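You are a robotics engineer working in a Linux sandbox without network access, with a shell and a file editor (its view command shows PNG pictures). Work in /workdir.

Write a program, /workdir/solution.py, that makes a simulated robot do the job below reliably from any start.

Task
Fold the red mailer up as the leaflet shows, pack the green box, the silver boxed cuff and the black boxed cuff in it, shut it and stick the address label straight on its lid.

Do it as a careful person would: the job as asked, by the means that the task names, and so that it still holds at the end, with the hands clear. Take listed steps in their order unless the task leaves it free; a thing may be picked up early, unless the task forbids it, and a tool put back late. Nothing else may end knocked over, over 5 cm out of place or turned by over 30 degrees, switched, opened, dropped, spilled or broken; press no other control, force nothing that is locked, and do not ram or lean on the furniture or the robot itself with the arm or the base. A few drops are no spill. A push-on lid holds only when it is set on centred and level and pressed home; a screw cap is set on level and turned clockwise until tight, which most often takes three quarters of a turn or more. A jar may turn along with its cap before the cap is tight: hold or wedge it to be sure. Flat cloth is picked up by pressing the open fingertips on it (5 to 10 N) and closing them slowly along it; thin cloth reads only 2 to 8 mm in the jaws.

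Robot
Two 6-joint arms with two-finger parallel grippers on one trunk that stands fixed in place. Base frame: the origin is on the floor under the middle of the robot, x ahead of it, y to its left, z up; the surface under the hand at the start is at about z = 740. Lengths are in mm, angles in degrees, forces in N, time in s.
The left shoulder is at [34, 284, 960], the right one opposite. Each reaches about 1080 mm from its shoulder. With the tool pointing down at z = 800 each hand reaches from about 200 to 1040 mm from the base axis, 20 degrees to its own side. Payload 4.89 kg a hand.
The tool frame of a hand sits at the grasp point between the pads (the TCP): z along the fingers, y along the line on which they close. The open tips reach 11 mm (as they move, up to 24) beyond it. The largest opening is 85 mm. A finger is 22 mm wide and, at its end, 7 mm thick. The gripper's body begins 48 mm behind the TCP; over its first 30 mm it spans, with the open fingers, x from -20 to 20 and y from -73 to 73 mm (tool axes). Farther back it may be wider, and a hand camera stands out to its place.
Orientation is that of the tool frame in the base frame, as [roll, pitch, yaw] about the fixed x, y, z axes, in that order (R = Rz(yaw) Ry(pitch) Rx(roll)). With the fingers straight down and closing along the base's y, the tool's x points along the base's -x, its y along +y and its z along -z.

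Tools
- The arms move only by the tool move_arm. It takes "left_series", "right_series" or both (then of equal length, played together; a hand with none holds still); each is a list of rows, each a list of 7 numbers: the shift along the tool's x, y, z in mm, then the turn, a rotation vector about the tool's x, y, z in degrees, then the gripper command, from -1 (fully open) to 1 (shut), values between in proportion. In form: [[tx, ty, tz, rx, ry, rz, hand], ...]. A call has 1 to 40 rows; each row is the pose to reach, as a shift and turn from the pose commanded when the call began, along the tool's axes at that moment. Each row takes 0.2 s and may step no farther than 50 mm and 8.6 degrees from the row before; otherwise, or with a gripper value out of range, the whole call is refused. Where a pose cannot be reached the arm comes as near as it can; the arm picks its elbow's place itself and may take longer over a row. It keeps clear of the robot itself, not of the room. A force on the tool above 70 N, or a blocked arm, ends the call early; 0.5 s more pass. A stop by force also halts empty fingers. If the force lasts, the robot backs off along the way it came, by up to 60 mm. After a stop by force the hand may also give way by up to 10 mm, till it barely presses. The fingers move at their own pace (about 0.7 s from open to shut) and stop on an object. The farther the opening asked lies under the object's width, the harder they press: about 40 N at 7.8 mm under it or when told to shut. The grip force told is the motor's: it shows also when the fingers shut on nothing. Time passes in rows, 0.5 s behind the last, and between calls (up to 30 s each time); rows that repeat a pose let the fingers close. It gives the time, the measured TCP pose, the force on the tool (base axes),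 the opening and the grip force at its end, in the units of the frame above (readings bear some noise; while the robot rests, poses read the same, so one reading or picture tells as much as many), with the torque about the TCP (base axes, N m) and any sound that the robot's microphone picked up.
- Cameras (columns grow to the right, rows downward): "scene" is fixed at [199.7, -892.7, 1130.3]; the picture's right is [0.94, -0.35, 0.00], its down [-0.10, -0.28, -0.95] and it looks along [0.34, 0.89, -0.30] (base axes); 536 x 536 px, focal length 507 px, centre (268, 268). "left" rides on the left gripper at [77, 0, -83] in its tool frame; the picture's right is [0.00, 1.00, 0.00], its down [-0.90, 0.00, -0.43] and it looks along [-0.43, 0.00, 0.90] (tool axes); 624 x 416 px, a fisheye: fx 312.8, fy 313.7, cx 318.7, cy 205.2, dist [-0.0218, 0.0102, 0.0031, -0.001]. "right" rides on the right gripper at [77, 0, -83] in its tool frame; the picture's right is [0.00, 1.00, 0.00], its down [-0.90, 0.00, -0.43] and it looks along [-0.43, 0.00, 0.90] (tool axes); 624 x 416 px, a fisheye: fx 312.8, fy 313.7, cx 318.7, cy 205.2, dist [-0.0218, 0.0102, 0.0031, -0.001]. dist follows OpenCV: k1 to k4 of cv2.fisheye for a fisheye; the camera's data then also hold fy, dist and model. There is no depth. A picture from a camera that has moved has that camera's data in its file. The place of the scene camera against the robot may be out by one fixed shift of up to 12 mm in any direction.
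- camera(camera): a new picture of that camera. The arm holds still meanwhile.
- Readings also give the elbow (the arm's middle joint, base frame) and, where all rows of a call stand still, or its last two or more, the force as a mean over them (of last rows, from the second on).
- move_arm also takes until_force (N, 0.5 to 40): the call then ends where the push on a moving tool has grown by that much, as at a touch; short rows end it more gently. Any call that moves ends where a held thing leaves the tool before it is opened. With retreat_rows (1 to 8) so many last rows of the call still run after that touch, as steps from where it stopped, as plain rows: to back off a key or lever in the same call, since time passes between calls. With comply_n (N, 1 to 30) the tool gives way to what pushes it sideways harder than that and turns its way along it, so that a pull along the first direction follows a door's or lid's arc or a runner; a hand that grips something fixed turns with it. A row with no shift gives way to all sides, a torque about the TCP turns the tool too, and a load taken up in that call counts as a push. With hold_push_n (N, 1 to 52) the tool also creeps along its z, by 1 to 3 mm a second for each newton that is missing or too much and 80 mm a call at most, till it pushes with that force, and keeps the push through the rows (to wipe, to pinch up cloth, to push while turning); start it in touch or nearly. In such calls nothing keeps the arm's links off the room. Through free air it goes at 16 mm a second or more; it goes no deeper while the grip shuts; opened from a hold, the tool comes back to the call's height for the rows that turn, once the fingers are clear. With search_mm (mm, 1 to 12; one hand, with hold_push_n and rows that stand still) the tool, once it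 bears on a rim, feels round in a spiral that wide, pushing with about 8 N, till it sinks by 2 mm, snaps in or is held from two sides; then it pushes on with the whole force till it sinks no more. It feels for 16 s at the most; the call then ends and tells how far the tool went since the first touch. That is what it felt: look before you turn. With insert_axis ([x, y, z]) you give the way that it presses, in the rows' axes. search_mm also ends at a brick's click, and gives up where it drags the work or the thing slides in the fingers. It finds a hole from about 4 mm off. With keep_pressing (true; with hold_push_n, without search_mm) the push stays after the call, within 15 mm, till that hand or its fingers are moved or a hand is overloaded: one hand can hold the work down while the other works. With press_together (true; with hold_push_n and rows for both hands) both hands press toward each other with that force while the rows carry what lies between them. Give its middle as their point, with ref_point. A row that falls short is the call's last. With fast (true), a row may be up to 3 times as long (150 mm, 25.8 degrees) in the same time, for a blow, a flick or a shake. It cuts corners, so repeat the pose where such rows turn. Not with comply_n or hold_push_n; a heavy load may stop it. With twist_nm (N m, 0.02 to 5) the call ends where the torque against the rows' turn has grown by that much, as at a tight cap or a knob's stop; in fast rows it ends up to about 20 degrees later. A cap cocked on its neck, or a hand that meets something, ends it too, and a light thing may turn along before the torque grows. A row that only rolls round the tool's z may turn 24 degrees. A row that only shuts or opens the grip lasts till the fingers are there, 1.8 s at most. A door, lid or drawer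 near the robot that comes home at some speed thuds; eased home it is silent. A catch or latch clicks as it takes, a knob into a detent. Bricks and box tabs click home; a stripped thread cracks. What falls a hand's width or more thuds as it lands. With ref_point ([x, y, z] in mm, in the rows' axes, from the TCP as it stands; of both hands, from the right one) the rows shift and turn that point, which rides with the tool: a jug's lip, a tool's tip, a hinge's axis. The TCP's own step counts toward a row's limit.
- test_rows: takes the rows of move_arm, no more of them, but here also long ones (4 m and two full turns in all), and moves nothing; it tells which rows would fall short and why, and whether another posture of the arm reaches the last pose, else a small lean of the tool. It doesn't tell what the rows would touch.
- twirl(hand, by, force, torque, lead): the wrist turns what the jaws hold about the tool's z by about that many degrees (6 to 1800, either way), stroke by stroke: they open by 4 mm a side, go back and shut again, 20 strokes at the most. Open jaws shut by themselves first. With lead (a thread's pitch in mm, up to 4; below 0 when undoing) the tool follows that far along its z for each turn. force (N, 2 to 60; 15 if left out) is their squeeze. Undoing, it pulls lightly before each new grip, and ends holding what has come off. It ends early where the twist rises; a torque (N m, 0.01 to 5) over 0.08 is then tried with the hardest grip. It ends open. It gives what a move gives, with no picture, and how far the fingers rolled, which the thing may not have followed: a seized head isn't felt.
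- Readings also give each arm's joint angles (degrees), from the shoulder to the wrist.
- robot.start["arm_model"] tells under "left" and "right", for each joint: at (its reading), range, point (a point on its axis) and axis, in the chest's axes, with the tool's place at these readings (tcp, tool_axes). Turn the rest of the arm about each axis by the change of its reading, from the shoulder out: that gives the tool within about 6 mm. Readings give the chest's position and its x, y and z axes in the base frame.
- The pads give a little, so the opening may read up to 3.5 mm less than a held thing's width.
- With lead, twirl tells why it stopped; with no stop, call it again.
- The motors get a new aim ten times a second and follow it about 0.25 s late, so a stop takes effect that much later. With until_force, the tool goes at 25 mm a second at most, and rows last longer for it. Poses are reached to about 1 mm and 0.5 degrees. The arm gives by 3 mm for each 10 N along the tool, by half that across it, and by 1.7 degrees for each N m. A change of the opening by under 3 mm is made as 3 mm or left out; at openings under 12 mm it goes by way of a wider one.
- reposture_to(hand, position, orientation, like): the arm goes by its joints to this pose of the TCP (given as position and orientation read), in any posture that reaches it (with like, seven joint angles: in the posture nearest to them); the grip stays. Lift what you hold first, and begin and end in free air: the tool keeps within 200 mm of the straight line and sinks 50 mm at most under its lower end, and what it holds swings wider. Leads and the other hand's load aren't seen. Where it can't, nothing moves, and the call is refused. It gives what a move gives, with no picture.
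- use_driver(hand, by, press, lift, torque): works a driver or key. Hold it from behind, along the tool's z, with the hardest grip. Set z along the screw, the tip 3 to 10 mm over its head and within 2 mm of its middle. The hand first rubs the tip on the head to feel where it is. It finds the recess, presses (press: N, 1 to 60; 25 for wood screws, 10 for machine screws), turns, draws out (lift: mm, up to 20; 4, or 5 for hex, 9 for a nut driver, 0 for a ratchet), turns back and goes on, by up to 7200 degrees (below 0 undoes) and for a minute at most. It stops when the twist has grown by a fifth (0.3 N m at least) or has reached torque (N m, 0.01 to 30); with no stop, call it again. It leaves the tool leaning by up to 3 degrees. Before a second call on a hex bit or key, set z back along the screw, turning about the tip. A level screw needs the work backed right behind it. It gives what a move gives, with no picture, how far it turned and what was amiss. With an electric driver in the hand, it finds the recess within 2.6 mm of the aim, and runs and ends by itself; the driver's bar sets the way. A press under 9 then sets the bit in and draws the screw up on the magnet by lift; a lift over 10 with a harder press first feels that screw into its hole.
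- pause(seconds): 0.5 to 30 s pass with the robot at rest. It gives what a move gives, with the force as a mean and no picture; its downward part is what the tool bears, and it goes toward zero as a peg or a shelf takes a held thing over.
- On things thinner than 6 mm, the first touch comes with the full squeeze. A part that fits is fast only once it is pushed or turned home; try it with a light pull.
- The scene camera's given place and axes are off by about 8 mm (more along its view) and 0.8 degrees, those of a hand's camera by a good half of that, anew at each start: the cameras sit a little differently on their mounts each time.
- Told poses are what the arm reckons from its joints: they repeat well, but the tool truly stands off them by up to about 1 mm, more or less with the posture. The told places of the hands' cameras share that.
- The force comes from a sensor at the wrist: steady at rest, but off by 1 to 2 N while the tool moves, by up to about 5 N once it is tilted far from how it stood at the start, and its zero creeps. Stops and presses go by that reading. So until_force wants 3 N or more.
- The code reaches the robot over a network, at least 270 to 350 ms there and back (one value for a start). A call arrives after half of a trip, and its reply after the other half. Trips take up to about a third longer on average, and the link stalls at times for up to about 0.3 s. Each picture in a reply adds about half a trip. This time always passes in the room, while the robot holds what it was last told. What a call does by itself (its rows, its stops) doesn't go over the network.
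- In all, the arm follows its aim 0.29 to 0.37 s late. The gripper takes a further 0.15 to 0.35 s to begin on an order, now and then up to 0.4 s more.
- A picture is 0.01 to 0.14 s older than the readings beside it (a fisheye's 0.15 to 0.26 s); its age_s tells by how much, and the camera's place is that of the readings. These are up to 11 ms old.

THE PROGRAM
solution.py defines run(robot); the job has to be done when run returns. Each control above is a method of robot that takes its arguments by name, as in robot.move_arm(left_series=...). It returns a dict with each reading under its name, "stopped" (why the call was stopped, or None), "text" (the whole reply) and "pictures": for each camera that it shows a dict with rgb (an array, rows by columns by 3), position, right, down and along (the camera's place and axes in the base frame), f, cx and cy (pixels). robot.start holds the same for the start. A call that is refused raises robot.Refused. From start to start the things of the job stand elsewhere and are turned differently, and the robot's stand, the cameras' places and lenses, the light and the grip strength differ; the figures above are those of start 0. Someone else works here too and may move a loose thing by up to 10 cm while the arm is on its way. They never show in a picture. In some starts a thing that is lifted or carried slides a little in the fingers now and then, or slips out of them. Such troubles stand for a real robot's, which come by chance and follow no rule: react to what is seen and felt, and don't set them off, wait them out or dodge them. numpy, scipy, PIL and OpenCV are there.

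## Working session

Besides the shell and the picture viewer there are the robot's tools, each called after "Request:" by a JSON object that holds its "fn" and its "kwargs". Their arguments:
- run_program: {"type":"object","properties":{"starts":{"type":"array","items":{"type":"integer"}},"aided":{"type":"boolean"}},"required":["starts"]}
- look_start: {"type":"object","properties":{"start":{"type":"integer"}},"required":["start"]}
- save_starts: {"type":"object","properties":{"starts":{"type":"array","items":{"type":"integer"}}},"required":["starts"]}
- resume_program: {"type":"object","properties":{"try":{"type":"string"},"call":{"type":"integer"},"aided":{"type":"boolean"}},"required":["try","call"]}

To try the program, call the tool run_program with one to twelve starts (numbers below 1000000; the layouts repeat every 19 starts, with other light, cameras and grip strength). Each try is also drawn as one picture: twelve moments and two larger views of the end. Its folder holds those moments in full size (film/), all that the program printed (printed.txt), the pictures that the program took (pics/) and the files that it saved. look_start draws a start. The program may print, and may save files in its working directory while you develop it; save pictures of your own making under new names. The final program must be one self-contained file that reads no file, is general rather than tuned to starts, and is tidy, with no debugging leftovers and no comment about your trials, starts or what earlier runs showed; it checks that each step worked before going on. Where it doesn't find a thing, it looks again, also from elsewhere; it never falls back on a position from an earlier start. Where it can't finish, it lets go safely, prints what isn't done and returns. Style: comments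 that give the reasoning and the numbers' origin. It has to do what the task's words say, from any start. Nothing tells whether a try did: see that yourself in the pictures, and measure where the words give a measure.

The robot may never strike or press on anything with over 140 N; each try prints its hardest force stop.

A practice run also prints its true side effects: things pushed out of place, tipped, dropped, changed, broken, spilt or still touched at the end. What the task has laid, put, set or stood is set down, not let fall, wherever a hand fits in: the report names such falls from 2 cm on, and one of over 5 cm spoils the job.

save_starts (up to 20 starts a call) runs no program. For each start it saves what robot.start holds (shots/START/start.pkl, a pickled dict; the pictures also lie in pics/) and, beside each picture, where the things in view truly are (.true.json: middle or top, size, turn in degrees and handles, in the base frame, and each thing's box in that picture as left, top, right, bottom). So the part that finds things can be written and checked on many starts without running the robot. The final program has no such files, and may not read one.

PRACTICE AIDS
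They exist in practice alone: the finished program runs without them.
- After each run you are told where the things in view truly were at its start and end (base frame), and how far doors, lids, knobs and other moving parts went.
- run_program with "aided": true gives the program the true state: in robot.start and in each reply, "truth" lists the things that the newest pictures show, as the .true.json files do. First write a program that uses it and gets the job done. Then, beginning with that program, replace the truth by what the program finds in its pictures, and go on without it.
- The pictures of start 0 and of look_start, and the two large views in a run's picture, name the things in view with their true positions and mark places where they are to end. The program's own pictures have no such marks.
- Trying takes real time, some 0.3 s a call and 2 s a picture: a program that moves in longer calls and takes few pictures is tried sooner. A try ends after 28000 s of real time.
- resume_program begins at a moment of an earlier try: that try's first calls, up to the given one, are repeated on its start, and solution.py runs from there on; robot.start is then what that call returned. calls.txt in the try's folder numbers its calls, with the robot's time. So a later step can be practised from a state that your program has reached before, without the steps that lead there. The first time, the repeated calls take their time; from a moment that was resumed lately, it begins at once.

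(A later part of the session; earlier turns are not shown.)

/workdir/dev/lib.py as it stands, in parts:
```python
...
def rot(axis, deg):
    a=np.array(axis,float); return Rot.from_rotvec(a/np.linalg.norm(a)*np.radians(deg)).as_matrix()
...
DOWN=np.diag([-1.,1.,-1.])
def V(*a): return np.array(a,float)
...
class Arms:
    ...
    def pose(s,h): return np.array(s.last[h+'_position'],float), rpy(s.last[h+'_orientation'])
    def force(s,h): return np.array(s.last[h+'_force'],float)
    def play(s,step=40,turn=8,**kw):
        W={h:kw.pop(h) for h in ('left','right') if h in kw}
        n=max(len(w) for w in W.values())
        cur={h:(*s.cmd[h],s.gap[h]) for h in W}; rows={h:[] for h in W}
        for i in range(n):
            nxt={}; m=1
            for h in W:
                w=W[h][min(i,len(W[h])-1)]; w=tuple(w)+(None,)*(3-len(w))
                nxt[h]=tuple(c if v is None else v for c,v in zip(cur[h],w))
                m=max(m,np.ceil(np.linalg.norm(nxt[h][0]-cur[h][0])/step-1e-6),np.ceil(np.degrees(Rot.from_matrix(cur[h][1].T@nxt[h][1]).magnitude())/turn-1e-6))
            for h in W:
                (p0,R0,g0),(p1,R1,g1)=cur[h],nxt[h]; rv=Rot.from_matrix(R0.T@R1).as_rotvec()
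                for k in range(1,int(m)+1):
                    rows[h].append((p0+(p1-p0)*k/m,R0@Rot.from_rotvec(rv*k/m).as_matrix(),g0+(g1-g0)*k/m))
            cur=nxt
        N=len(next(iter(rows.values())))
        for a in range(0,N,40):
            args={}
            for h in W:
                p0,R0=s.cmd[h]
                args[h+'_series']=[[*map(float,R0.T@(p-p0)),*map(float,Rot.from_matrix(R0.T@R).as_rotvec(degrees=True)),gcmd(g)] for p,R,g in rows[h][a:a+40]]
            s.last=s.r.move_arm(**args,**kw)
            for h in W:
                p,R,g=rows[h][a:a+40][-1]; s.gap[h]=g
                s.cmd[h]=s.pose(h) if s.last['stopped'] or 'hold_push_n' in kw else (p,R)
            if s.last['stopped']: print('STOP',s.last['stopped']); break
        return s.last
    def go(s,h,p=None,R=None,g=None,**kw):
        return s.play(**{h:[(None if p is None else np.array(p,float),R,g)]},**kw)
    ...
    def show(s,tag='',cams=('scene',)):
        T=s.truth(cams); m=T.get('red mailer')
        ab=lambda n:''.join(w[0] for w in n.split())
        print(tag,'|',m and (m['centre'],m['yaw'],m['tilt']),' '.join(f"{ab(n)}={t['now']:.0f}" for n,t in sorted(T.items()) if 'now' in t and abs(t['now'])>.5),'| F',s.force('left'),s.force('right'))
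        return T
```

```bash
cd /workdir; sed -i "s/print('STOP',s.last\['stopped'\]); break/(print('STOP',s.last['stopped'][:110]) if 'as much as was asked' not in s.last['stopped'] else 0); break/" dev/lib.py; cat dev/lib.py > solution.py; cat >> solution.py <<'E'
def tipz(gap): return 11-44+np.sqrt(57.5**2-(37-(85.4-gap)/2)**2)
def run(robot):
    A=Arms(robot)
    M=rot(Z,1.5); o=V(531,-30,740)
    W=lambda x,y,z:o+M@V(x,y,z)
    L=lambda h:M.T@(A.pose(h)[0]-o)
    A.play(left=[(W(45,80,60),M@rot(X,-25)@rot(Z,180)@DOWN@rot(Z,90),0)],right=[(W(-165,-60,60),M@rot(Z,90)@DOWN,0)]); robot.pause(seconds=1)
    r=A.go('left',W(45,80,10),until_force=5)
    r=A.go('left',hold_push_n=25,keep_pressing=True)
    for tilt,gap,dz,comp in ((0,0,0,1.0),(0,0,-.5,2),(10,20,-.3,1.5),(20,20,-.3,1.5),(-5,0,-.3,1.5)):
        print('== tilt',tilt,'gap',gap,'dz',dz,'comp',comp)
        # tool y is along -x; the leading finger is the one towards +x. tilt>0: top leans away (-x)
        R=M@rot(Y,-tilt)@rot(Z,90)@DOWN
        off=R@V(0,-(gap/2+7),tipz(gap))   # leading corner
        if gap: off=R@V(0,gap/2,tipz(gap))
        if gap: 
            A.go('right',W(-165,-60,40)-off,R,gap); 
        else: A.go('right',W(-165,-60,40)-off,R,gap)
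        robot.pause(seconds=1)
        r=A.go('right',W(-155,-60,-8)-off,until_force=3); c=M.T@(A.pose('right')[0]+off-o); print('down',c)
        z=c[2]+dz
        A.go('right',W(-155,-60,z+.8)-off)
        A.go('right',W(-147,-60,z)-off); A.last=robot.pause(seconds=.5);f0=A.force('right'); print('f0',f0)
        for x in np.arange(-146,-139,.5):
            A.go('right',W(x,-60,z)-off); f=A.force('right')-f0; c=M.T@(A.pose('right')[0]+off-o); print(x,c[[0,2]],f[[0,2]],end='; ')
            if f[0]<-4*comp: break
        rad=-66.5-x; print()
        for a in (1,2,4,8,15):
            t=np.radians(a)
            A.go('right',W(-66.5-rad*np.cos(t),-60,z+rad*np.sin(t))-off,step=2); print(a,A.force('right')[[0,2]],end='; ')
        A.show(a,('right',))
        A.go('right',W(-165,-60,40)-off)
E
```

```text
(no output)
```

Request:
{"fn": "run_program", "kwargs": {"starts": [0], "aided": true}}

```text
start 0: the program ran to its end; ended at 179 s after 132 calls; force stops 0; side effects: po mailer is still touched; picture: runs/006_start0/film.png
truly, at the start (base frame, mm): red mailer middle [531.0, -30.0, 741.0], turned -89.0 degrees; green box middle [397.0, 284.0, 751.0], turned -23.0 degrees; red mailer inside top [535.0, -30.0, 743.0], turned -89.0 degrees; boxed cuff middle [547.0, -377.0, 774.0], turned 65.0 degrees; boxed cuff middle [730.0, -280.0, 774.0], turned -57.0 degrees; address label middle [614.0, 282.0, 815.0], turned -61.0 degrees; red mailer right inner wall middle [537.0, -268.0, 741.0], turned to 0.0 degrees (shut 90.0, open 0.0); label feeder middle [643.0, 298.0, 777.0], turned -61.0 degrees; red mailer right wall top middle [536.0, -226.0, 741.0], turned to 0.0 degrees (shut 90.0, open 0.0); red mailer left back ear middle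 [632.0, 113.0, 741.0], turned to 0.0 degrees (shut 90.0, open 0.0); red mailer right outer wall middle [535.0, -183.0, 741.0], turned to -0.0 degrees (shut 90.0, open 0.0); red mailer left lid wing middle [738.0, 107.0, 741.0], turned to 0.0 degrees (shut 90.0, open 0.0); red mailer left wall top middle [526.0, 166.0, 741.0], turned to 0.0 degrees (shut 90.0, open 0.0); red mailer left inner wall middle [525.0, 208.0, 741.0], turned to 0.0 degrees (shut 90.0, open 0.0); red mailer right front ear middle [430.0, -173.0, 741.0], turned to -0.0 degrees (shut 90.0, open 0.0); red mailer left outer wall middle [527.0, 123.0, 741.0], turned to -0.0 degrees (shut 90.0, open 0.0)
truly, at the end (base frame, mm): red mailer middle [535.0, -35.0, 741.0], turned -87.0 degrees; green box middle [397.0, 284.0, 751.0], turned -23.0 degrees; red mailer inside top [539.0, -35.0, 743.0], turned -87.0 degrees; boxed cuff middle [547.0, -377.0, 774.0], turned 65.0 degrees; boxed cuff middle [730.0, -280.0, 774.0], turned -57.0 degrees; address label middle [614.0, 282.0, 815.0], turned -61.0 degrees; red mailer left back ear middle [633.0, 110.0, 742.0], turned to 0.0 degrees (shut 90.0, open 0.0); red mailer left outer wall middle [528.0, 118.0, 741.0], turned to 0.0 degrees (shut 90.0, open 0.0); red mailer back wall middle [641.0, -30.0, 741.0], turned to 0.0 degrees (shut 90.0, open 0.0); red mailer front wall middle [429.0, -40.0, 742.0], turned to 0.4 degrees (shut 90.0, open 0.0); red mailer left wall top middle [526.0, 161.0, 742.0], turned to -0.0 degrees (shut 90.0, open 0.0); red mailer right front ear middle [437.0, -180.0, 742.0], turned to -0.0 degrees (shut 90.0, open 0.0); red mailer left front ear middle [424.0, 100.0, 742.0], turned to -0.0 degrees (shut 90.0, open 0.0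); red mailer left inner wall middle [524.0, 203.0, 742.0], turned to -0.0 degrees (shut 90.0, open 0.0); red mailer left lid wing middle [739.0, 107.0, 742.0], turned to 0.0 degrees (shut 90.0, open 0.0); red mailer lid middle [745.0, -25.0, 742.0], turned to 0.0 degrees (shut 90.0, open 0.0)
truly, parts that move: red mailer right inner wall turns from 90 (shut) to 0 (open) degrees: 0 at the start, 0 to 0 on the way, 0 at the end; red mailer right wall top turns from 90 (shut) to 0 (open) degrees: 0 at the start, 0 to 0 on the way, 0 at the end; red mailer left back ear turns from 90 (shut) to 0 (open) degrees: 0 at the start, 0 to 0 on the way, 0 at the end; red mailer right outer wall turns from 90 (shut) to 0 (open) degrees: -0 at the start, -0 to -0 on the way, -0 at the end; red mailer left lid wing turns from 90 (shut) to 0 (open) degrees: 0 at the start, 0 to 0 on the way, 0 at the end; red mailer left wall top turns from 90 (shut) to 0 (open) degrees: 0 at the start, 0 to 0 on the way, -0 at the end; red mailer left inner wall turns from 90 (shut) to 0 (open) degrees: 0 at the start, 0 to 0 on the way, -0 at the end; red mailer right front ear turns from 90 (shut) to 0 (open) degrees: -0 at the start, -0 to -0 on the way, -0 at the end
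[-5.9  2.6]; -141.0 [-142.4   -0.5] [-5.7  2.5]; -140.5 [-142.4   -0.5] [-5.9  2.5]; -140.0 [-142.    -0.5] [-8.1  2.7]; 
1 [-6.1  1.8]; 2 [-5.3 -0.3]; 4 [-4.4 -0.6]; 8 [-5.2 -1.4]; 15 [ 0.3 -0.1]; 15 | ([534.0, -34.0, 741.0], -88.0, 0)  | F [-0.7  5.9 23.8] [ 0.3 -0.1 -0.1]
== tilt 10 gap 20 dz -0.3 comp 1.5
down [-156.4  -59.9   -0. ]
f0 [ 0. -1.  1.]
-146.0 [-146.9    0.2] [-1.   1.6]; -145.5 [-146.1   -0. ] [-0.5  1.5]; -145.0 [-145.8   -0. ] [-1.   1.6]; -144.5 [-145.6    0.1] [-1.6  1.6]; -144.0 [-145.3    0.1] [-1.2  1.7]; -143.5 [-143.4    0.2] [-1.2  1.4]; -143.0 [-143.4    0.2] [-1.2  1.7]; -142.5 [-143.     0.2] [-1.6  1.4]; -142.0 [-142.6   -0. ] [-1.4  1.4]; -141.5 [-142.2   -0. ] [-1.6  1.1]; -141.0 [-141.6   -0. ] [-2.1  1.7]; -140.5 [-141.6   -0. ] [-2.6  1.7]; -140.0 [-141.1   -0. ] [-5.2  2. ]; -139.5 [-141.1   -0. ] [-5.3  2. ]; 
1 [-5.7  1. ]; 2 [-3.  -0.4]; 4 [-3.3 -1. ]; 8 [ 0.6 -0.5]; 15 [ 0.4 -0.7]; 15 | ([534.0, -34.0, 741.0], -88.0, 0)  | F [-1.5  6.1 25.9] [ 0.4 -1.2 -0.7]
== tilt 20 gap 20 dz -0.3 comp 1.5
down [-156.6  -59.9    1. ]
f0 [ 0.7 -0.6  0.3]
-146.0 [-146.    1.] [-0.5 -0.5]; -145.5 [-145.9    0.9] [-0.8  0.6]; -145.0 [-145.9    0.9] [-0.7  0.5]; -144.5 [-144.3    1.2] [-1.6  1.7]; -144.0 [-144.3    1.2] [-1.7  1.7]; -143.5 [-144.1    1.2] [-1.7  1.7]; -143.0 [-142.6    0.9] [-1.3  2.4]; -142.5 [-142.6    0.9] [-1.1  2.1]; -142.0 [-142.4    1. ] [-1.2  1.9]; -141.5 [-140.8    0.9] [-2.1  3.2]; -141.0 [-140.9    0.9] [-1.5  2.1]; -140.5 [-140.9    0.9] [-1.7  1.9]; -140.0 [-140.5    0.9] [-3.2  2.1]; -139.5 [-140.2    1.2] [-5.1  3. ]; 
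1 [-4.   0.4]; 2 [-2.1 -1.5]; 4 [ 0.3 -1.3]; 8 [ 0.3 -0.7]; 15 [ 0.5 -1.5]; 15 | ([535.0, -35.0, 741.0], -87.0, 0) fw=1 | F [-1.4  5.4 26.2] [ 0.5 -1.  -1.5]
== tilt -5 gap 0 dz -0.3 comp 1.5
down [-156.2  -60.5   -0.8]
f0 [-1.1  1.   2.3]
-146.0 [-146.5   -1. ] [-0.5  0.8]; -145.5 [-145.2   -1. ] [-0.5  0.4]; -145.0 [-144.8   -1. ] [-1.3  0.3]; -144.5 [-144.8   -1.1] [-0.9  0.5]; -144.0 [-144.    -0.8] [ 0.1 -0.1]; -143.5 [-143.7   -0.8] [-0.9  0.7]; -143.0 [-143.6   -0.8] [-0.8  1.3]; -142.5 [-143.    -0.9] [-0.8  1.1]; -142.0 [-142.3   -1. ] [-0.8  1. ]; -141.5 [-141.9   -1. ] [-1.1  1.3]; -141.0 [-141.4   -0.9] [-1.4  1.1]; -140.5 [-140.9   -0.9] [-1.7  1.7]; -140.0 [-140.8   -0.9] [-1.8  1.3]; -139.5 [-140.5   -1.1] [-4.2  2.2]; 
1 [-2.9  1.4]; 2 [-3.2 -0.5]; 4 [-3.  -0.8]; 8 [-2.4 -1.5]; 15 [-0.1 -0.3]; 15 | ([535.0, -35.0, 741.0], -87.0, 0)  | F [ 1.   4.1 25.2] [-0.1 -0.1 -0.3]
```

```bash
cd /workdir; cat >> dev/lib.py <<'E'
def tipz(gap): return 11-44+np.sqrt(57.5**2-(37-(85.4-gap)/2)**2)
E
cat dev/lib.py > solution.py; cat >> solution.py <<'E'
def run(robot):
    A=Arms(robot)
    M=rot(Z,1.5); o=V(531,-30,740)
    W=lambda x,y,z:o+M@V(x,y,z)
    L=lambda h:M.T@(A.pose(h)[0]-o)
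    y=-30
    R=M@rot(Z,90)@DOWN; off=R@V(0,-7,tipz(0))
    A.play(left=[(W(52,y+30,60),M@rot(X,35)@rot(Y,10)@rot(Z,-90)@DOWN,0)],right=[(W(-165,y,60),R,0)]); robot.pause(seconds=1)
    r=A.go('left',W(52,y+30,10),until_force=5)
    r=A.go('left',hold_push_n=25,keep_pressing=True)
    C=lambda:M.T@(A.pose('right')[0]+off-o)
    r=A.go('right',W(-155,y,-8)-off,until_force=3); z=C()[2]
    A.go('right',W(-149,y,z)-off)
    ax=[float(v) for v in R.T@M@X]
    r=A.go('right',hold_push_n=6,insert_axis=ax); print(r['text'].split('\n')[-1]); print(C(),A.force('right'))
    for h in (5,15,25,35):
        c=C(); r=A.go('right',W(c[0],y,h)-off,step=2,hold_push_n=6,insert_axis=ax); print(C(),end=' ')
        A.show(h,('right',))
    for x,zz in ((-128,35),(-120,35),(-110,35),(-100,35),(-90,35),(-80,35),(-72,35),(-80,35),(-90,35),(-100,35),(-120,35),(-150,35)):
        A.go('right',W(x,y,zz)-off,step=4); A.last=robot.pause(seconds=.5); print(C(),end=' '); A.show(x,('right',))
    robot.pause(seconds=20); A.show('later',('right',))
E
```

```text
(no output)
```

Request:
{"fn": "run_program", "kwargs": {"starts": [0], "aided": true}}

```text
start 0: the program ran to its end; ended at 87 s after 53 calls; force stops 0; side effects: po mailer is still touched; picture: runs/007_start0/film.png
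truly, at the start (base frame, mm): red mailer middle [531.0, -30.0, 741.0], turned -89.0 degrees; green box middle [397.0, 284.0, 751.0], turned -23.0 degrees; red mailer inside top [535.0, -30.0, 743.0], turned -89.0 degrees; boxed cuff middle [547.0, -377.0, 774.0], turned 65.0 degrees; boxed cuff middle [730.0, -280.0, 774.0], turned -57.0 degrees; address label middle [614.0, 282.0, 815.0], turned -61.0 degrees; red mailer right inner wall middle [537.0, -268.0, 741.0], turned to 0.0 degrees (shut 90.0, open 0.0); label feeder middle [643.0, 298.0, 777.0], turned -61.0 degrees; red mailer right wall top middle [536.0, -226.0, 741.0], turned to 0.0 degrees (shut 90.0, open 0.0); red mailer left back ear middle [632.0, 113.0, 741.0], turned to 0.0 degrees (shut 90.0, open 0.0); red mailer right outer wall middle [535.0, -183.0, 741.0], turned to -0.0 degrees (shut 90.0, open 0.0); red mailer left lid wing middle [738.0, 107.0, 741.0], turned to 0.0 degrees (shut 90.0, open 0.0); red mailer left wall top middle [526.0, 166.0, 741.0], turned to 0.0 degrees (shut 90.0, open 0.0); red mailer left inner wall middle [525.0, 208.0, 741.0], turned to 0.0 degrees (shut 90.0, open 0.0); red mailer right front ear middle [430.0, -173.0, 741.0], turned to -0.0 degrees (shut 90.0, open 0.0); red mailer left outer wall middle [527.0, 123.0, 741.0], turned to -0.0 degrees (shut 90.0, open 0.0)
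truly, at the end (base frame, mm): red mailer middle [531.0, -27.0, 741.0], turned -89.0 degrees; green box middle [397.0, 284.0, 751.0], turned -23.0 degrees; red mailer inside top [535.0, -27.0, 743.0], turned -89.0 degrees; boxed cuff middle [547.0, -377.0, 774.0], turned 65.0 degrees; boxed cuff middle [730.0, -280.0, 774.0], turned -57.0 degrees; address label middle [614.0, 282.0, 815.0], turned -61.0 degrees; red mailer back wall middle [637.0, -25.0, 741.0], turned to 0.0 degrees (shut 90.0, open 0.0); red mailer front wall middle [425.0, -30.0, 742.0], turned to -0.0 degrees (shut 90.0, open 0.0); red mailer right front ear middle [430.0, -170.0, 742.0], turned to -0.0 degrees (shut 90.0, open 0.0); red mailer left back ear middle [632.0, 116.0, 742.0], turned to 0.0 degrees (shut 90.0, open 0.0); red mailer right back ear middle [639.0, -165.0, 741.0], turned to 0.0 degrees (shut 90.0, open 0.0); red mailer lid middle [741.0, -22.0, 741.0], turned to -0.0 degrees (shut 90.0, open 0.0); red mailer left outer wall middle [527.0, 126.0, 742.0], turned to 0.0 degrees (shut 90.0, open 0.0); red mailer right outer wall middle [535.0, -180.0, 742.0], turned to 0.0 degrees (shut 90.0, open 0.0); red mailer left front ear middle [422.0, 110.0, 742.0], turned to -0.0 degrees (shut 90.0, open 0.0); red mailer left wall top middle [525.0, 168.0, 742.0], turned to -0.0 degrees (shut 90.0, open 0.0)
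truly, parts that move: red mailer right inner wall turns from 90 (shut) to 0 (open) degrees: 0 at the start, 0 to 0 on the way, 0 at the end; red mailer right wall top turns from 90 (shut) to 0 (open) degrees: 0 at the start, 0 to 0 on the way, -0 at the end; red mailer left back ear turns from 90 (shut) to 0 (open) degrees: 0 at the start, 0 to 0 on the way, 0 at the end; red mailer right outer wall turns from 90 (shut) to 0 (open) degrees: -0 at the start, -0 to -0 on the way, 0 at the end; red mailer left lid wing turns from 90 (shut) to 0 (open) degrees: 0 at the start, 0 to 0 on the way, 0 at the end; red mailer left wall top turns from 90 (shut) to 0 (open) degrees: 0 at the start, 0 to 0 on the way, -0 at the end; red mailer left inner wall turns from 90 (shut) to 0 (open) degrees: 0 at the start, 0 to 0 on the way, 0 at the end; red mailer right front ear turns from 90 (shut) to 0 (open) degrees: -0 at the start, -0 to -0 on the way, -0 at the end
chest axes: [[1.0, 0.0, 0.0004], [0.0, 1.0, 0.0002], [-0.0004, -0.0002, 1.0]]
[-146.5  -29.7   -0.8] [ 0.  -0.1  0.4]
[-141.8  -30.1    4.6] 5 | ([531.0, -28.0, 741.0], -89.0, 0)  | F [  1.7 -10.2  23.8] [-0.4  0.2  0.7]
[-132.2  -30.4   15.4] 15 | ([531.0, -28.0, 741.0], -89.0, 0)  | F [ 1.7 -9.9 23.6] [ 0.1 -0.4  0.1]
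[-123.3  -29.9   25. ] 25 | ([531.0, -28.0, 741.0], -89.0, 0)  | F [ 1.6 -9.9 23.9] [ 0.  -0.1  0.8]
[-113.6  -29.7   35.3] 35 | ([531.0, -28.0, 741.0], -89.0, 0)  | F [ 1.7 -9.7 23.5] [-0.2 -0.6  0.2]
[-127.7  -30.    34.8] -128 | ([531.0, -28.0, 741.0], -89.0, 0)  | F [-0.3 -9.7 24.1] [ 0.2 -0.2  0.3]
[-120.   -30.4   35.3] -120 | ([531.0, -28.0, 741.0], -89.0, 0)  | F [-0.3 -9.6 24.3] [ 0.1 -0.2  0.3]
[-109.7  -29.8   34.7] -110 | ([531.0, -28.0, 741.0], -89.0, 0)  | F [-0.2 -9.5 24.4] [-0.4 -0.1  0.3]
[-100.1  -29.7   35.2] -100 | ([531.0, -28.0, 741.0], -89.0, 0)  | F [-0.3 -9.1 24.1] [-0.6  0.1  0.1]
[-89.5 -30.1  34.9] -90 | ([531.0, -28.0, 741.0], -89.0, 0)  | F [-0.4 -9.1 24.4] [ 0.2 -0.4 -0.4]
[-79.7 -30.   35.5] -80 | ([531.0, -28.0, 741.0], -89.0, 0)  | F [-0.3 -9.  24.2] [ 0.  -0.4  0.6]
[-72.  -30.2  34.6] -72 | ([531.0, -28.0, 741.0], -89.0, 0)  | F [-0.2 -9.  24.6] [-0.1 -0.1  0.1]
[-79.8 -30.   34.9] -80 | ([531.0, -28.0, 741.0], -89.0, 0)  | F [-0.5 -8.5 24.4] [0.4 0.  0.3]
[-89.7 -30.   34.6] -90 | ([531.0, -28.0, 741.0], -89.0, 0)  | F [-0.3 -8.6 24.4] [ 0.3  0.1 -0.2]
[-99.5 -29.5  35.2] -100 | ([531.0, -28.0, 741.0], -89.0, 0)  | F [-0.4 -8.4 24.5] [ 0.4  0.2 -0.1]
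[-119.9  -29.6   35.1] -120 | ([531.0, -28.0, 741.0], -89.0, 0)  | F [-0.3 -8.4 24.6] [ 0.2 -0.4 -0.1]
[-149.5  -29.8   35.3] -150 | ([531.0, -28.0, 741.0], -89.0, 0)  | F [-0.5 -7.9 24.4] [0.5 0.  0.1]
later | ([531.0, -27.0, 741.0], -89.0, 0)  | F [-0.5 -7.9 24.4] [0.5 0.  0.1]
```

```bash
cd /workdir; cat dev/lib.py > solution.py; cat >> solution.py <<'E'
def run(robot):
    A=Arms(robot)
    M=rot(Z,1.5); o=V(531,-30,740)
    W=lambda x,y,z:o+M@V(x,y,z)
    L=lambda h:M.T@(A.pose(h)[0]-o)
    y=-30
    R=M@rot(Z,90)@DOWN; off=R@V(0,-7,tipz(0))
    RL=M@rot(X,-25)@rot(Y,10)@rot(Z,-90)@DOWN
    A.play(left=[(W(52,y+30,60),RL,0)],right=[(W(-165,y,60),R,0)]); robot.pause(seconds=1)
    r=A.go('left',W(52,y+30,10),until_force=5)
    r=A.play(left=[(None,)]*5,hold_push_n=25,keep_pressing=True,insert_axis=[float(v) for v in RL.T@-Z])
    C=lambda:M.T@(A.pose('right')[0]+off-o)
    r=A.go('right',W(-155,y,-8)-off,until_force=3); z=C()[2]
    r=A.go('right',W(-135,y,z)-off,until_force=4); print(C(),A.force('right'))
    ax=[float(v) for v in R.T@M@X]
    r=A.play(right=[(None,)]*5,hold_push_n=7,insert_axis=ax);  print(C(),A.force('right'))
    for h in (5,15,25,35):
        c=C(); r=A.go('right',W(c[0],y,h)-off,step=2,hold_push_n=7,insert_axis=ax); print(C(),end=' ')
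        A.show(h,('right',))
    for x,zz in ((-120,35),(-110,35),(-100,35),(-90,35),(-80,35),(-72,35),(-80,35),(-90,35),(-100,35),(-120,35),(-150,35)):
        A.go('right',W(x,y,zz)-off,step=4); A.last=robot.pause(seconds=.5); print(C(),end=' '); A.show(x,('right',))
    robot.pause(seconds=20); A.show('later',('right',))
E
```

```text
(no output)
```

Request:
{"fn": "run_program", "kwargs": {"starts": [0], "aided": true}}

```text
start 0: the program ran to its end; ended at 85 s after 50 calls; force stops 0; side effects: po mailer is still touched; picture: runs/008_start0/film.png
truly, at the start (base frame, mm): red mailer middle [531.0, -30.0, 741.0], turned -89.0 degrees; green box middle [397.0, 284.0, 751.0], turned -23.0 degrees; red mailer inside top [535.0, -30.0, 743.0], turned -89.0 degrees; boxed cuff middle [547.0, -377.0, 774.0], turned 65.0 degrees; boxed cuff middle [730.0, -280.0, 774.0], turned -57.0 degrees; address label middle [614.0, 282.0, 815.0], turned -61.0 degrees; red mailer right inner wall middle [537.0, -268.0, 741.0], turned to 0.0 degrees (shut 90.0, open 0.0); label feeder middle [643.0, 298.0, 777.0], turned -61.0 degrees; red mailer right wall top middle [536.0, -226.0, 741.0], turned to 0.0 degrees (shut 90.0, open 0.0); red mailer left back ear middle [632.0, 113.0, 741.0], turned to 0.0 degrees (shut 90.0, open 0.0); red mailer right outer wall middle [535.0, -183.0, 741.0], turned to -0.0 degrees (shut 90.0, open 0.0); red mailer left lid wing middle [738.0, 107.0, 741.0], turned to 0.0 degrees (shut 90.0, open 0.0); red mailer left wall top middle [526.0, 166.0, 741.0], turned to 0.0 degrees (shut 90.0, open 0.0); red mailer left inner wall middle [525.0, 208.0, 741.0], turned to 0.0 degrees (shut 90.0, open 0.0); red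 mailer right front ear middle [430.0, -173.0, 741.0], turned to -0.0 degrees (shut 90.0, open 0.0); red mailer left outer wall middle [527.0, 123.0, 741.0], turned to -0.0 degrees (shut 90.0, open 0.0)
truly, at the end (base frame, mm): red mailer middle [533.0, -30.0, 741.0], turned -89.0 degrees; green box middle [397.0, 284.0, 751.0], turned -23.0 degrees; red mailer inside top [537.0, -30.0, 743.0], turned -89.0 degrees; boxed cuff middle [547.0, -377.0, 774.0], turned 65.0 degrees; boxed cuff middle [730.0, -280.0, 774.0], turned -57.0 degrees; address label middle [614.0, 282.0, 815.0], turned -61.0 degrees; red mailer back wall middle [639.0, -27.0, 741.0], turned to 0.0 degrees (shut 90.0, open 0.0); red mailer front wall middle [427.0, -33.0, 742.0], turned to -0.0 degrees (shut 90.0, open 0.0); red mailer right front ear middle [431.0, -173.0, 742.0], turned to -0.0 degrees (shut 90.0, open 0.0); red mailer right back ear middle [641.0, -167.0, 742.0], turned to 0.0 degrees (shut 90.0, open 0.0); red mailer left back ear middle [634.0, 113.0, 742.0], turned to 0.0 degrees (shut 90.0, open 0.0); red mailer lid middle [743.0, -25.0, 741.0], turned to -0.0 degrees (shut 90.0, open 0.0); red mailer right outer wall middle [536.0, -183.0, 742.0], turned to 0.0 degrees (shut 90.0, open 0.0); red mailer left outer wall middle [529.0, 123.0, 742.0], turned to 0.0 degrees (shut 90.0, open 0.0); red mailer left front ear middle [424.0, 108.0, 742.0], turned to -0.0 degrees (shut 90.0, open 0.0); red mailer right wall top middle [538.0, -226.0, 742.0], turned to -0.0 degrees (shut 90.0, open 0.0)
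truly, parts that move: red mailer right inner wall turns from 90 (shut) to 0 (open) degrees: 0 at the start, 0 to 0 on the way, 0 at the end; red mailer right wall top turns from 90 (shut) to 0 (open) degrees: 0 at the start, 0 to 0 on the way, -0 at the end; red mailer left back ear turns from 90 (shut) to 0 (open) degrees: 0 at the start, 0 to 0 on the way, 0 at the end; red mailer right outer wall turns from 90 (shut) to 0 (open) degrees: -0 at the start, -0 to -0 on the way, 0 at the end; red mailer left lid wing turns from 90 (shut) to 0 (open) degrees: 0 at the start, 0 to 0 on the way, 0 at the end; red mailer left wall top turns from 90 (shut) to 0 (open) degrees: 0 at the start, 0 to 0 on the way, 0 at the end; red mailer left inner wall turns from 90 (shut) to 0 (open) degrees: 0 at the start, 0 to 0 on the way, 0 at the end; red mailer right front ear turns from 90 (shut) to 0 (open) degrees: -0 at the start, -0 to -0 on the way, -0 at the end
[-148.9  -29.9   -0.6] [ 0.9 -0.2  1.6]
[-143.5  -30.1   -0.8] [-3.5 -0.2  0.1]
[-142.9  -30.5    4.3] 5 | ([532.0, -30.0, 742.0], -88.0, 0) fw=4 | F [-4.8  3.3 25.8] [-4.  -0.7 -1.1]
[-139.4  -29.4   15.6] 15 | ([532.0, -30.0, 741.0], -89.0, 0)  | F [-4.3  3.1 26. ] [-0.1 -0.4  0.1]
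[-130.1  -30.    25.3] 25 | ([532.0, -30.0, 741.0], -89.0, 0)  | F [-4.2  3.1 25.4] [-0.2 -0.1  0.1]
[-120.5  -30.2   35.2] 35 | ([532.0, -30.0, 741.0], -89.0, 0)  | F [-4.   2.9 25.6] [-0.2  0.1 -0.1]
[-119.3  -29.7   34.4] -120 | ([532.0, -30.0, 741.0], -89.0, 0)  | F [-4.1  3.1 25.6] [0.1 0.2 0. ]
[-109.5  -29.6   34.3] -110 | ([532.0, -30.0, 741.0], -89.0, 0)  | F [-4.   3.  25.5] [-0.2  0.2  0.5]
[-99.5 -29.8  35.1] -100 | ([532.0, -30.0, 741.0], -89.0, 0)  | F [-4.2  2.8 25.4] [-0.1  0.   0.1]
[-90.  -29.9  34.6] -90 | ([532.0, -30.0, 741.0], -89.0, 0)  | F [-3.8  2.8 25.3] [-0.3 -0.4  0.1]
[-79.8 -29.9  34.3] -80 | ([532.0, -30.0, 741.0], -89.0, 0)  | F [-3.8  2.7 25.6] [-0.1 -0.1  0.4]
[-72.1 -29.8  34.8] -72 | ([532.0, -30.0, 741.0], -89.0, 0)  | F [-3.8  2.7 25.5] [-0.6 -0.2  0.5]
[-79.9 -29.5  34.4] -80 | ([532.0, -30.0, 741.0], -89.0, 0)  | F [-3.5  2.9 25.3] [ 0.3 -0.1 -0.1]
[-89.9 -29.9  34.6] -90 | ([532.0, -30.0, 741.0], -89.0, 0)  | F [-3.4  2.6 25.4] [ 0.5 -0.5  0. ]
[-99.6 -29.4  34.2] -100 | ([532.0, -30.0, 741.0], -89.0, 0)  | F [-3.6  2.7 25.7] [0.4 0.2 0.3]
[-119.6  -29.8   34.5] -120 | ([532.0, -30.0, 741.0], -89.0, 0)  | F [-3.4  2.5 25.5] [ 0.3 -0.1  0.2]
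[-149.8  -29.6   34.8] -150 | ([533.0, -30.0, 741.0], -89.0, 0)  | F [-3.5  2.5 25.5] [0.5 0.  0.5]
later | ([533.0, -30.0, 741.0], -89.0, 0)  | F [-3.5  2.5 25.5] [0.5 0.  0.5]
```

```bash
cd /workdir; cat dev/lib.py > solution.py; cat >> solution.py <<'E'
def run(robot):
    A=Arms(robot)
    M=rot(Z,1.5); o=V(531,-30,740)
    W=lambda x,y,z:o+M@V(x,y,z)
    y=-30
    R=M@rot(Z,90)@DOWN; cor=V(0,-7,tipz(0)); off=R@cor
    RL=M@rot(X,-25)@rot(Y,10)@rot(Z,-90)@DOWN
    A.play(left=[(W(52,y+30,60),RL,0)],right=[(W(-165,y,60),R,0)]); robot.pause(seconds=1)
    r=A.go('left',W(52,y+30,10),until_force=5)
    r=A.play(left=[(None,)]*5,hold_push_n=25,keep_pressing=True,insert_axis=[float(v) for v in RL.T@-Z])
    C=lambda:M.T@(A.pose('right')[0]+A.pose('right')[1]@cor-o)
    for pre,spiral,roll,n,amax in ((1.5,1.5,0,6,25),(3,1.5,0,6,25),(1.5,1.5,30,6,25),(3,3,30,12,25),(2,4,0,4,25)):
        A.go('right',W(-160,y,40)-off,R)
        r=A.go('right',W(-155,y,-8)-off,until_force=3); z=C()[2]
        r=A.go('right',W(-130,y,z)-off,until_force=4); x=C()[0]
        A.go('right',W(x+pre,y,z)-off); print('==',pre,spiral,roll,n,'touch',x.round(1),C(),A.force('right'))
        ws=[]
        for k in range(1,n+1):
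            u=k/n; t=np.radians(amax*u); rad=79-pre-spiral*u; Rk=M@rot(Y,-roll*u)@rot(Z,90)@DOWN
            ws.append((W(x+79-rad*np.cos(t),y,z+rad*np.sin(t))-Rk@cor,Rk))
        A.play(right=ws); print(C(),end=' '); T=A.show('',('right',))
        a=T['front wall']['now']
        if a>15: break
    if a<15: return
    # push on with the tip under the wall, back off, and read the rest angle
    for ang in (45,70,90,110,130):
        def at(a,rad=55):
            t=np.radians(a); Rk=M@rot(Y,-np.clip(90-a+0,0,30))@rot(Z,90)@DOWN if a<=90 else M@rot(Y,a-90)@rot(Z,90)@DOWN
            return (W(x+79-rad*np.cos(t)-1.5*np.sin(t),y,1.5+rad*np.sin(t)-1.5*np.cos(t))-Rk@cor,Rk)
        if ang==45: A.play(right=[at(30,73),at(38,68),at(45,65)],step=5)
        else: A.play(right=[at(b,65) for b in np.arange(cur,ang+1,5)],step=5)
        A.last=robot.pause(seconds=1); A.show(f'at {ang}',('right',))
        cur=ang
        for back in (15,30,45):
            if ang-back<25: break
            A.play(right=[at(b,65) for b in np.arange(cur,ang-back-1,-5)],step=5); cur=ang-back
            A.last=robot.pause(seconds=1); A.show(f'   back {cur}',('right',))
    robot.pause(seconds=20); A.show('later',('right',))
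E
```

```text
(no output)
```

Request:
{"fn": "run_program", "kwargs": {"starts": [0], "aided": true}}

```text
start 0: the program ran to its end; ended at 60 s after 34 calls; force stops 0; side effects: po mailer is still touched; picture: runs/009_start0/film.png
truly, at the start (base frame, mm): red mailer middle [531.0, -30.0, 741.0], turned -89.0 degrees; green box middle [397.0, 284.0, 751.0], turned -23.0 degrees; red mailer inside top [535.0, -30.0, 743.0], turned -89.0 degrees; boxed cuff middle [547.0, -377.0, 774.0], turned 65.0 degrees; boxed cuff middle [730.0, -280.0, 774.0], turned -57.0 degrees; address label middle [614.0, 282.0, 815.0], turned -61.0 degrees; red mailer right inner wall middle [537.0, -268.0, 741.0], turned to 0.0 degrees (shut 90.0, open 0.0); label feeder middle [643.0, 298.0, 777.0], turned -61.0 degrees; red mailer right wall top middle [536.0, -226.0, 741.0], turned to 0.0 degrees (shut 90.0, open 0.0); red mailer left back ear middle [632.0, 113.0, 741.0], turned to 0.0 degrees (shut 90.0, open 0.0); red mailer right outer wall middle [535.0, -183.0, 741.0], turned to -0.0 degrees (shut 90.0, open 0.0); red mailer left lid wing middle [738.0, 107.0, 741.0], turned to 0.0 degrees (shut 90.0, open 0.0); red mailer left wall top middle [526.0, 166.0, 741.0], turned to 0.0 degrees (shut 90.0, open 0.0); red mailer left inner wall middle [525.0, 208.0, 741.0], turned to 0.0 degrees (shut 90.0, open 0.0); red mailer right front ear middle [430.0, -173.0, 741.0], turned to -0.0 degrees (shut 90.0, open 0.0); red mailer left outer wall middle [527.0, 123.0, 741.0], turned to -0.0 degrees (shut 90.0, open 0.0)
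truly, at the end (base frame, mm): red mailer middle [532.0, -30.0, 741.0], turned -88.0 degrees; green box middle [397.0, 284.0, 751.0], turned -23.0 degrees; red mailer inside top [536.0, -30.0, 743.0], turned -88.0 degrees; boxed cuff middle [547.0, -377.0, 774.0], turned 65.0 degrees; boxed cuff middle [730.0, -280.0, 774.0], turned -57.0 degrees; address label middle [614.0, 282.0, 815.0], turned -61.0 degrees; red mailer back wall middle [638.0, -27.0, 741.0], turned to 0.0 degrees (shut 90.0, open 0.0); red mailer front wall middle [426.0, -33.0, 742.0], turned to 0.1 degrees (shut 90.0, open 0.0); red mailer right front ear middle [431.0, -173.0, 742.0], turned to 0.0 degrees (shut 90.0, open 0.0); red mailer right back ear middle [640.0, -167.0, 742.0], turned to 0.0 degrees (shut 90.0, open 0.0); red mailer left back ear middle [633.0, 113.0, 742.0], turned to 0.0 degrees (shut 90.0, open 0.0); red mailer lid middle [742.0, -24.0, 741.0], turned to -0.0 degrees (shut 90.0, open 0.0); red mailer right outer wall middle [536.0, -183.0, 742.0], turned to 0.0 degrees (shut 90.0, open 0.0); red mailer left outer wall middle [528.0, 123.0, 742.0], turned to 0.0 degrees (shut 90.0, open 0.0); red mailer left front ear middle [423.0, 107.0, 742.0], turned to 0.0 degrees (shut 90.0, open 0.0); red mailer right wall top middle [537.0, -226.0, 742.0], turned to -0.0 degrees (shut 90.0, open 0.0)
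truly, parts that move: red mailer right inner wall turns from 90 (shut) to 0 (open) degrees: 0 at the start, 0 to 0 on the way, 0 at the end; red mailer right wall top turns from 90 (shut) to 0 (open) degrees: 0 at the start, 0 to 0 on the way, -0 at the end; red mailer left back ear turns from 90 (shut) to 0 (open) degrees: 0 at the start, 0 to 0 on the way, 0 at the end; red mailer right outer wall turns from 90 (shut) to 0 (open) degrees: -0 at the start, -0 to -0 on the way, 0 at the end; red mailer left lid wing turns from 90 (shut) to 0 (open) degrees: 0 at the start, 0 to 0 on the way, 0 at the end; red mailer left wall top turns from 90 (shut) to 0 (open) degrees: 0 at the start, 0 to 0 on the way, 0 at the end; red mailer left inner wall turns from 90 (shut) to 0 (open) degrees: 0 at the start, 0 to 0 on the way, 0 at the end; red mailer right front ear turns from 90 (shut) to 0 (open) degrees: -0 at the start, -0 to -0 on the way, 0 at the end
== 1.5 1.5 0 6 touch -147.5 [-146.   -29.9   -0.5] [-0.9 -0.3  1.9]
[-137.9  -29.8   31.4]  | ([531.0, -30.0, 741.0], -88.0, 0)  | F [-6.3  3.1 25.8] [-0.3  0.1  0. ]
== 3 1.5 0 6 touch -149.4 [-148.1  -30.6   -0.7] [-1.3  0.3  2.8]
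[-138.8  -30.    30.5]  | ([531.0, -30.0, 741.0], -88.0, 0)  | F [-5.9  2.8 25.8] [-0.1 -0.5  0.2]
== 1.5 1.5 30 6 touch -150.8 [-149.5  -29.7   -0.4] [-0.4  0.4 -0.6]
[-140.2  -29.7   31.1]  | ([532.0, -30.0, 741.0], -88.0, 0)  | F [-5.5  2.6 25.6] [ 0.5 -0.8 -0.9]
== 3 3 30 12 touch -149.1 [-146.8  -30.3   -0.3] [ 0.1 -0.5  0. ]
[-136.7  -30.    30.1]  | ([532.0, -30.0, 741.0], -88.0, 0)  | F [-5.3  2.4 25.3] [ 1.  -0.9 -1.2]
== 2 4 0 4 touch -149.7 [-148.7  -30.5   -0.7] [0.7 0.4 0.2]
[-137.6  -30.2   29.9]  | ([532.0, -30.0, 741.0], -88.0, 0)  | F [-4.9  2.4 25.2] [ 0.  -0.2 -0.1]
```

```bash
cd /workdir; python3 - <<'E'
s=open('solution.py').read()
old=s[s.index("        r=A.go('right',W(-130,y,z)-off,until_force=4)"):s.index("        ws=[]")]
new='''        z+=.4; A.go('right',W(-150,y,z+.5)-off); A.go('right',W(-146,y,z)-off); x=-146
        while A.force('right')[0]>-pre and x<-130:
            x+=1; A.go('right',W(x,y,z)-off)
        print('==',pre,spiral,roll,n,'touch',x,C(),A.force('right'))
'''
s=s.replace(old,new).replace("rad=79-pre-spiral*u","rad=79-spiral*u").replace("((1.5,1.5,0,6,25),(3,1.5,0,6,25),(1.5,1.5,30,6,25),(3,3,30,12,25),(2,4,0,4,25))","((5,1.5,0,6,25),(8,1.5,0,6,25),(6,1.5,30,6,25),(8,3,30,12,25),(6,4,0,4,25))")
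open('solution.py','w').write(s)
E
```

```text
(no output)
```

Request:
{"fn": "run_program", "kwargs": {"starts": [0], "aided": true}}

```text
start 0: the program ran to its end; ended at 146 s after 71 calls; force stops 0; side effects: po mailer is still touched; picture: runs/010_start0/film.png
truly, at the start (base frame, mm): red mailer middle [531.0, -30.0, 741.0], turned -89.0 degrees; green box middle [397.0, 284.0, 751.0], turned -23.0 degrees; red mailer inside top [535.0, -30.0, 743.0], turned -89.0 degrees; boxed cuff middle [547.0, -377.0, 774.0], turned 65.0 degrees; boxed cuff middle [730.0, -280.0, 774.0], turned -57.0 degrees; address label middle [614.0, 282.0, 815.0], turned -61.0 degrees; red mailer right inner wall middle [537.0, -268.0, 741.0], turned to 0.0 degrees (shut 90.0, open 0.0); label feeder middle [643.0, 298.0, 777.0], turned -61.0 degrees; red mailer right wall top middle [536.0, -226.0, 741.0], turned to 0.0 degrees (shut 90.0, open 0.0); red mailer left back ear middle [632.0, 113.0, 741.0], turned to 0.0 degrees (shut 90.0, open 0.0); red mailer right outer wall middle [535.0, -183.0, 741.0], turned to -0.0 degrees (shut 90.0, open 0.0); red mailer left lid wing middle [738.0, 107.0, 741.0], turned to 0.0 degrees (shut 90.0, open 0.0); red mailer left wall top middle [526.0, 166.0, 741.0], turned to 0.0 degrees (shut 90.0, open 0.0); red mailer left inner wall middle [525.0, 208.0, 741.0], turned to 0.0 degrees (shut 90.0, open 0.0); red mailer right front ear middle [430.0, -173.0, 741.0], turned to -0.0 degrees (shut 90.0, open 0.0); red mailer left outer wall middle [527.0, 123.0, 741.0], turned to -0.0 degrees (shut 90.0, open 0.0)
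truly, at the end (base frame, mm): red mailer middle [536.0, -30.0, 741.0], turned -88.0 degrees; green box middle [397.0, 284.0, 751.0], turned -23.0 degrees; red mailer inside top [540.0, -30.0, 743.0], turned -88.0 degrees; boxed cuff middle [547.0, -377.0, 774.0], turned 65.0 degrees; boxed cuff middle [730.0, -280.0, 774.0], turned -57.0 degrees; address label middle [614.0, 282.0, 815.0], turned -61.0 degrees; red mailer back wall middle [642.0, -27.0, 741.0], turned to 0.0 degrees (shut 90.0, open 0.0); red mailer front wall middle [431.0, -33.0, 745.0], turned to 4.9 degrees (shut 90.0, open 0.0); red mailer right front ear middle [436.0, -173.0, 745.0], turned to -0.0 degrees (shut 90.0, open 0.0); red mailer left back ear middle [637.0, 113.0, 742.0], turned to 0.1 degrees (shut 90.0, open 0.0); red mailer right back ear middle [645.0, -167.0, 742.0], turned to 0.0 degrees (shut 90.0, open 0.0); red mailer left outer wall middle [532.0, 123.0, 742.0], turned to 0.0 degrees (shut 90.0, open 0.0); red mailer lid middle [747.0, -25.0, 741.0], turned to -0.0 degrees (shut 90.0, open 0.0); red mailer right outer wall middle [540.0, -183.0, 741.0], turned to 0.0 degrees (shut 90.0, open 0.0); red mailer left front ear middle [428.0, 107.0, 745.0], turned to -0.0 degrees (shut 90.0, open 0.0); red mailer left wall top middle [531.0, 166.0, 742.0], turned to -0.0 degrees (shut 90.0, open 0.0)
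truly, parts that move: red mailer right inner wall turns from 90 (shut) to 0 (open) degrees: 0 at the start, 0 to 0 on the way, 0 at the end; red mailer right wall top turns from 90 (shut) to 0 (open) degrees: 0 at the start, 0 to 0 on the way, 0 at the end; red mailer left back ear turns from 90 (shut) to 0 (open) degrees: 0 at the start, 0 to 0.1 on the way, 0.1 at the end; red mailer right outer wall turns from 90 (shut) to 0 (open) degrees: -0 at the start, -0 to 0.3 on the way, 0 at the end; red mailer left lid wing turns from 90 (shut) to 0 (open) degrees: 0 at the start, 0 to 0 on the way, 0 at the end; red mailer left wall top turns from 90 (shut) to 0 (open) degrees: 0 at the start, 0 to 0 on the way, -0 at the end; red mailer left inner wall turns from 90 (shut) to 0 (open) degrees: 0 at the start, 0 to 0 on the way, 0 at the end; red mailer right front ear turns from 90 (shut) to 0 (open) degrees: -0 at the start, -0 to -0 on the way, -0 at the end
== 5 1.5 0 6 touch -141 [-143.1  -30.1   -0.4] [-6.5 -0.3  0.9]
[-135.5  -30.2   30.6]  | ([534.0, -30.0, 743.0], -88.0, 1) bw=1 fw=21 | F [-0.5  3.7 24.4] [-8.8 -2.2 -0.8]
at 45 | ([537.0, -30.0, 741.0], -88.0, 0) fw=5 | F [ 1.7  4.5 25.4] [ 0.9 -0.8 -1. ]
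   back 30 | ([537.0, -30.0, 741.0], -88.0, 0) fw=5 | F [ 1.8  4.5 25.2] [ 1.3 -0.8 -0.4]
at 70 | ([537.0, -30.0, 741.0], -88.0, 0) fw=5 | F [ 1.6  4.1 25.4] [ 0.5 -0.6 -0.8]
   back 55 | ([537.0, -30.0, 741.0], -88.0, 0) fw=5 | F [ 1.9  4.3 25.3] [ 1.3 -1.  -0.7]
   back 40 | ([536.0, -30.0, 741.0], -88.0, 0) fw=5 | F [ 1.7  4.2 25.3] [ 1.7 -1.1 -0.3]
   back 25 | ([536.0, -30.0, 741.0], -88.0, 0) fw=5 | F [ 1.9  4.2 25.6] [ 1.3 -0.8 -0.6]
at 90 | ([536.0, -30.0, 741.0], -88.0, 0) fw=5 | F [ 1.6  3.8 25.4] [ 0.  -0.5  0.1]
   back 75 | ([536.0, -30.0, 741.0], -88.0, 0) fw=5 | F [ 1.7  3.9 25.3] [ 1.6 -0.4 -0.1]
   back 60 | ([536.0, -30.0, 741.0], -88.0, 0) fw=5 | F [ 1.6  3.8 25.4] [ 1.7 -0.7 -0.5]
   back 45 | ([536.0, -30.0, 741.0], -88.0, 0) fw=5 | F [ 1.7  3.9 25.2] [ 1.4 -1.2 -0.3]
at 110 | ([536.0, -30.0, 741.0], -88.0, 0) fw=5 | F [ 1.5  3.4 25.4] [-0.8  1.1  1.4]
   back 95 | ([536.0, -30.0, 741.0], -88.0, 0) fw=5 | F [ 1.5  3.7 25.5] [ 0.5 -0.4  0.4]
   back 80 | ([536.0, -30.0, 741.0], -88.0, 0) fw=5 | F [ 1.5  3.4 25.3] [ 0.7 -0.7 -0.8]
   back 65 | ([536.0, -30.0, 741.0], -88.0, 0) fw=5 | F [ 1.4  3.6 25.2] [ 1.2 -0.8 -0.4]
at 130 | ([536.0, -30.0, 741.0], -88.0, 0) fw=5 | F [ 7.6  2.  26.2] [-11.1   1.2  16.4]
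   back 115 | ([536.0, -30.0, 741.0], -88.0, 0) fw=5 | F [ 0.5  4.8 26.2] [-0.1  1.2  1.2]
   back 100 | ([536.0, -30.0, 741.0], -88.0, 0) fw=5 | F [ 0.5  4.5 26.3] [0.  0.1 0.3]
   back 85 | ([536.0, -30.0, 741.0], -88.0, 0) fw=5 | F [ 0.3  4.5 26.3] [ 0.1 -0.5 -0.1]
later | ([536.0, -30.0, 741.0], -88.0, 0) fw=5 | F [ 0.3  4.5 26.3] [ 0.1 -0.5 -0.1]
```

```bash
cd /workdir; cat dev/lib.py > solution.py; cat >> solution.py <<'E'
def run(robot):
    A=Arms(robot)
    M=rot(Z,1.5); o=V(531,-30,740)
    W=lambda x,y,z:o+M@V(x,y,z)
    y=-30
    R=M@rot(Z,90)@DOWN; cor=V(0,-7,tipz(0)); off=R@cor
    RL=M@rot(X,-40)@rot(Y,10)@rot(Z,-90)@DOWN
    A.play(left=[(W(45,y+50,60),RL,0)],right=[(W(-165,y,60),R,0)]); robot.pause(seconds=1)
    r=A.go('left',W(45,y+50,10),until_force=5)
    r=A.play(left=[(None,)]*5,hold_push_n=25,keep_pressing=True,insert_axis=[float(v) for v in RL.T@-Z])
    C=lambda:M.T@(A.pose('right')[0]+A.pose('right')[1]@cor-o)
    A.go('right',W(-160,y,40)-off,R)
    r=A.go('right',W(-155,y,-8)-off,until_force=3); z=C()[2]
    z+=.4; A.go('right',W(-150,y,z+.5)-off); A.go('right',W(-146,y,z)-off); x=-146
    while A.force('right')[0]>-5 and x<-130:
        x+=1; A.go('right',W(x,y,z)-off)
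    ws=[]; n=10
    for k in range(1,n+1):
        u=k/n; t=np.radians(40*u); rad=79-1.5*u; Rk=M@rot(Y,15*u)@rot(Z,90)@DOWN
        ws.append((W(x+79-rad*np.cos(t),y,z+rad*np.sin(t))-Rk@cor,Rk))
    A.play(right=ws); print(C(),end=' '); T=A.show('lifted',('right',))
    A.go('right',A.cmd['right'][0]+M@V(-25,0,0)); T=A.show('let go',('right',))
    a0=T['front wall']['now']; hx=(M.T@(np.array(T['front wall']['pivot'])-o))[0]
    def at(a,rad,tilt):
        t=np.radians(a); Rk=M@rot(Y,tilt)@rot(Z,90)@DOWN
        return (W(hx-rad*np.cos(t)-1.5*np.sin(t),y,max(8,1.5+rad*np.sin(t)-1.5*np.cos(t)))-Rk@cor,Rk)
    A.play(right=[at(5,100,-30),at(5,85,-30),at(5,80,-30),at(15,77,-30),at(25,74,-30),at(35,70,-30),at(45,65,-30)],step=8); cur=45
    A.show('45',('right',))
    tl=lambda a:np.interp(a,[45,70,140],[-30,-25,35])
    for ang in (70,90,110,130):
        A.play(right=[at(b,65,tl(b)) for b in np.arange(cur,ang+1,5)],step=8)
        A.last=robot.pause(seconds=1); A.show(f'at {ang}',('right',))
        cur=ang
        for back in (10,20,35):
            A.play(right=[at(b,65,tl(b)) for b in np.arange(cur,ang-back-1,-5)],step=8); cur=ang-back
            A.last=robot.pause(seconds=1); A.show(f'   back {cur}',('right',))
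    for k in range(3):
        robot.pause(seconds=30); A.show('later',('right',))
E
```

```text
(no output)
```

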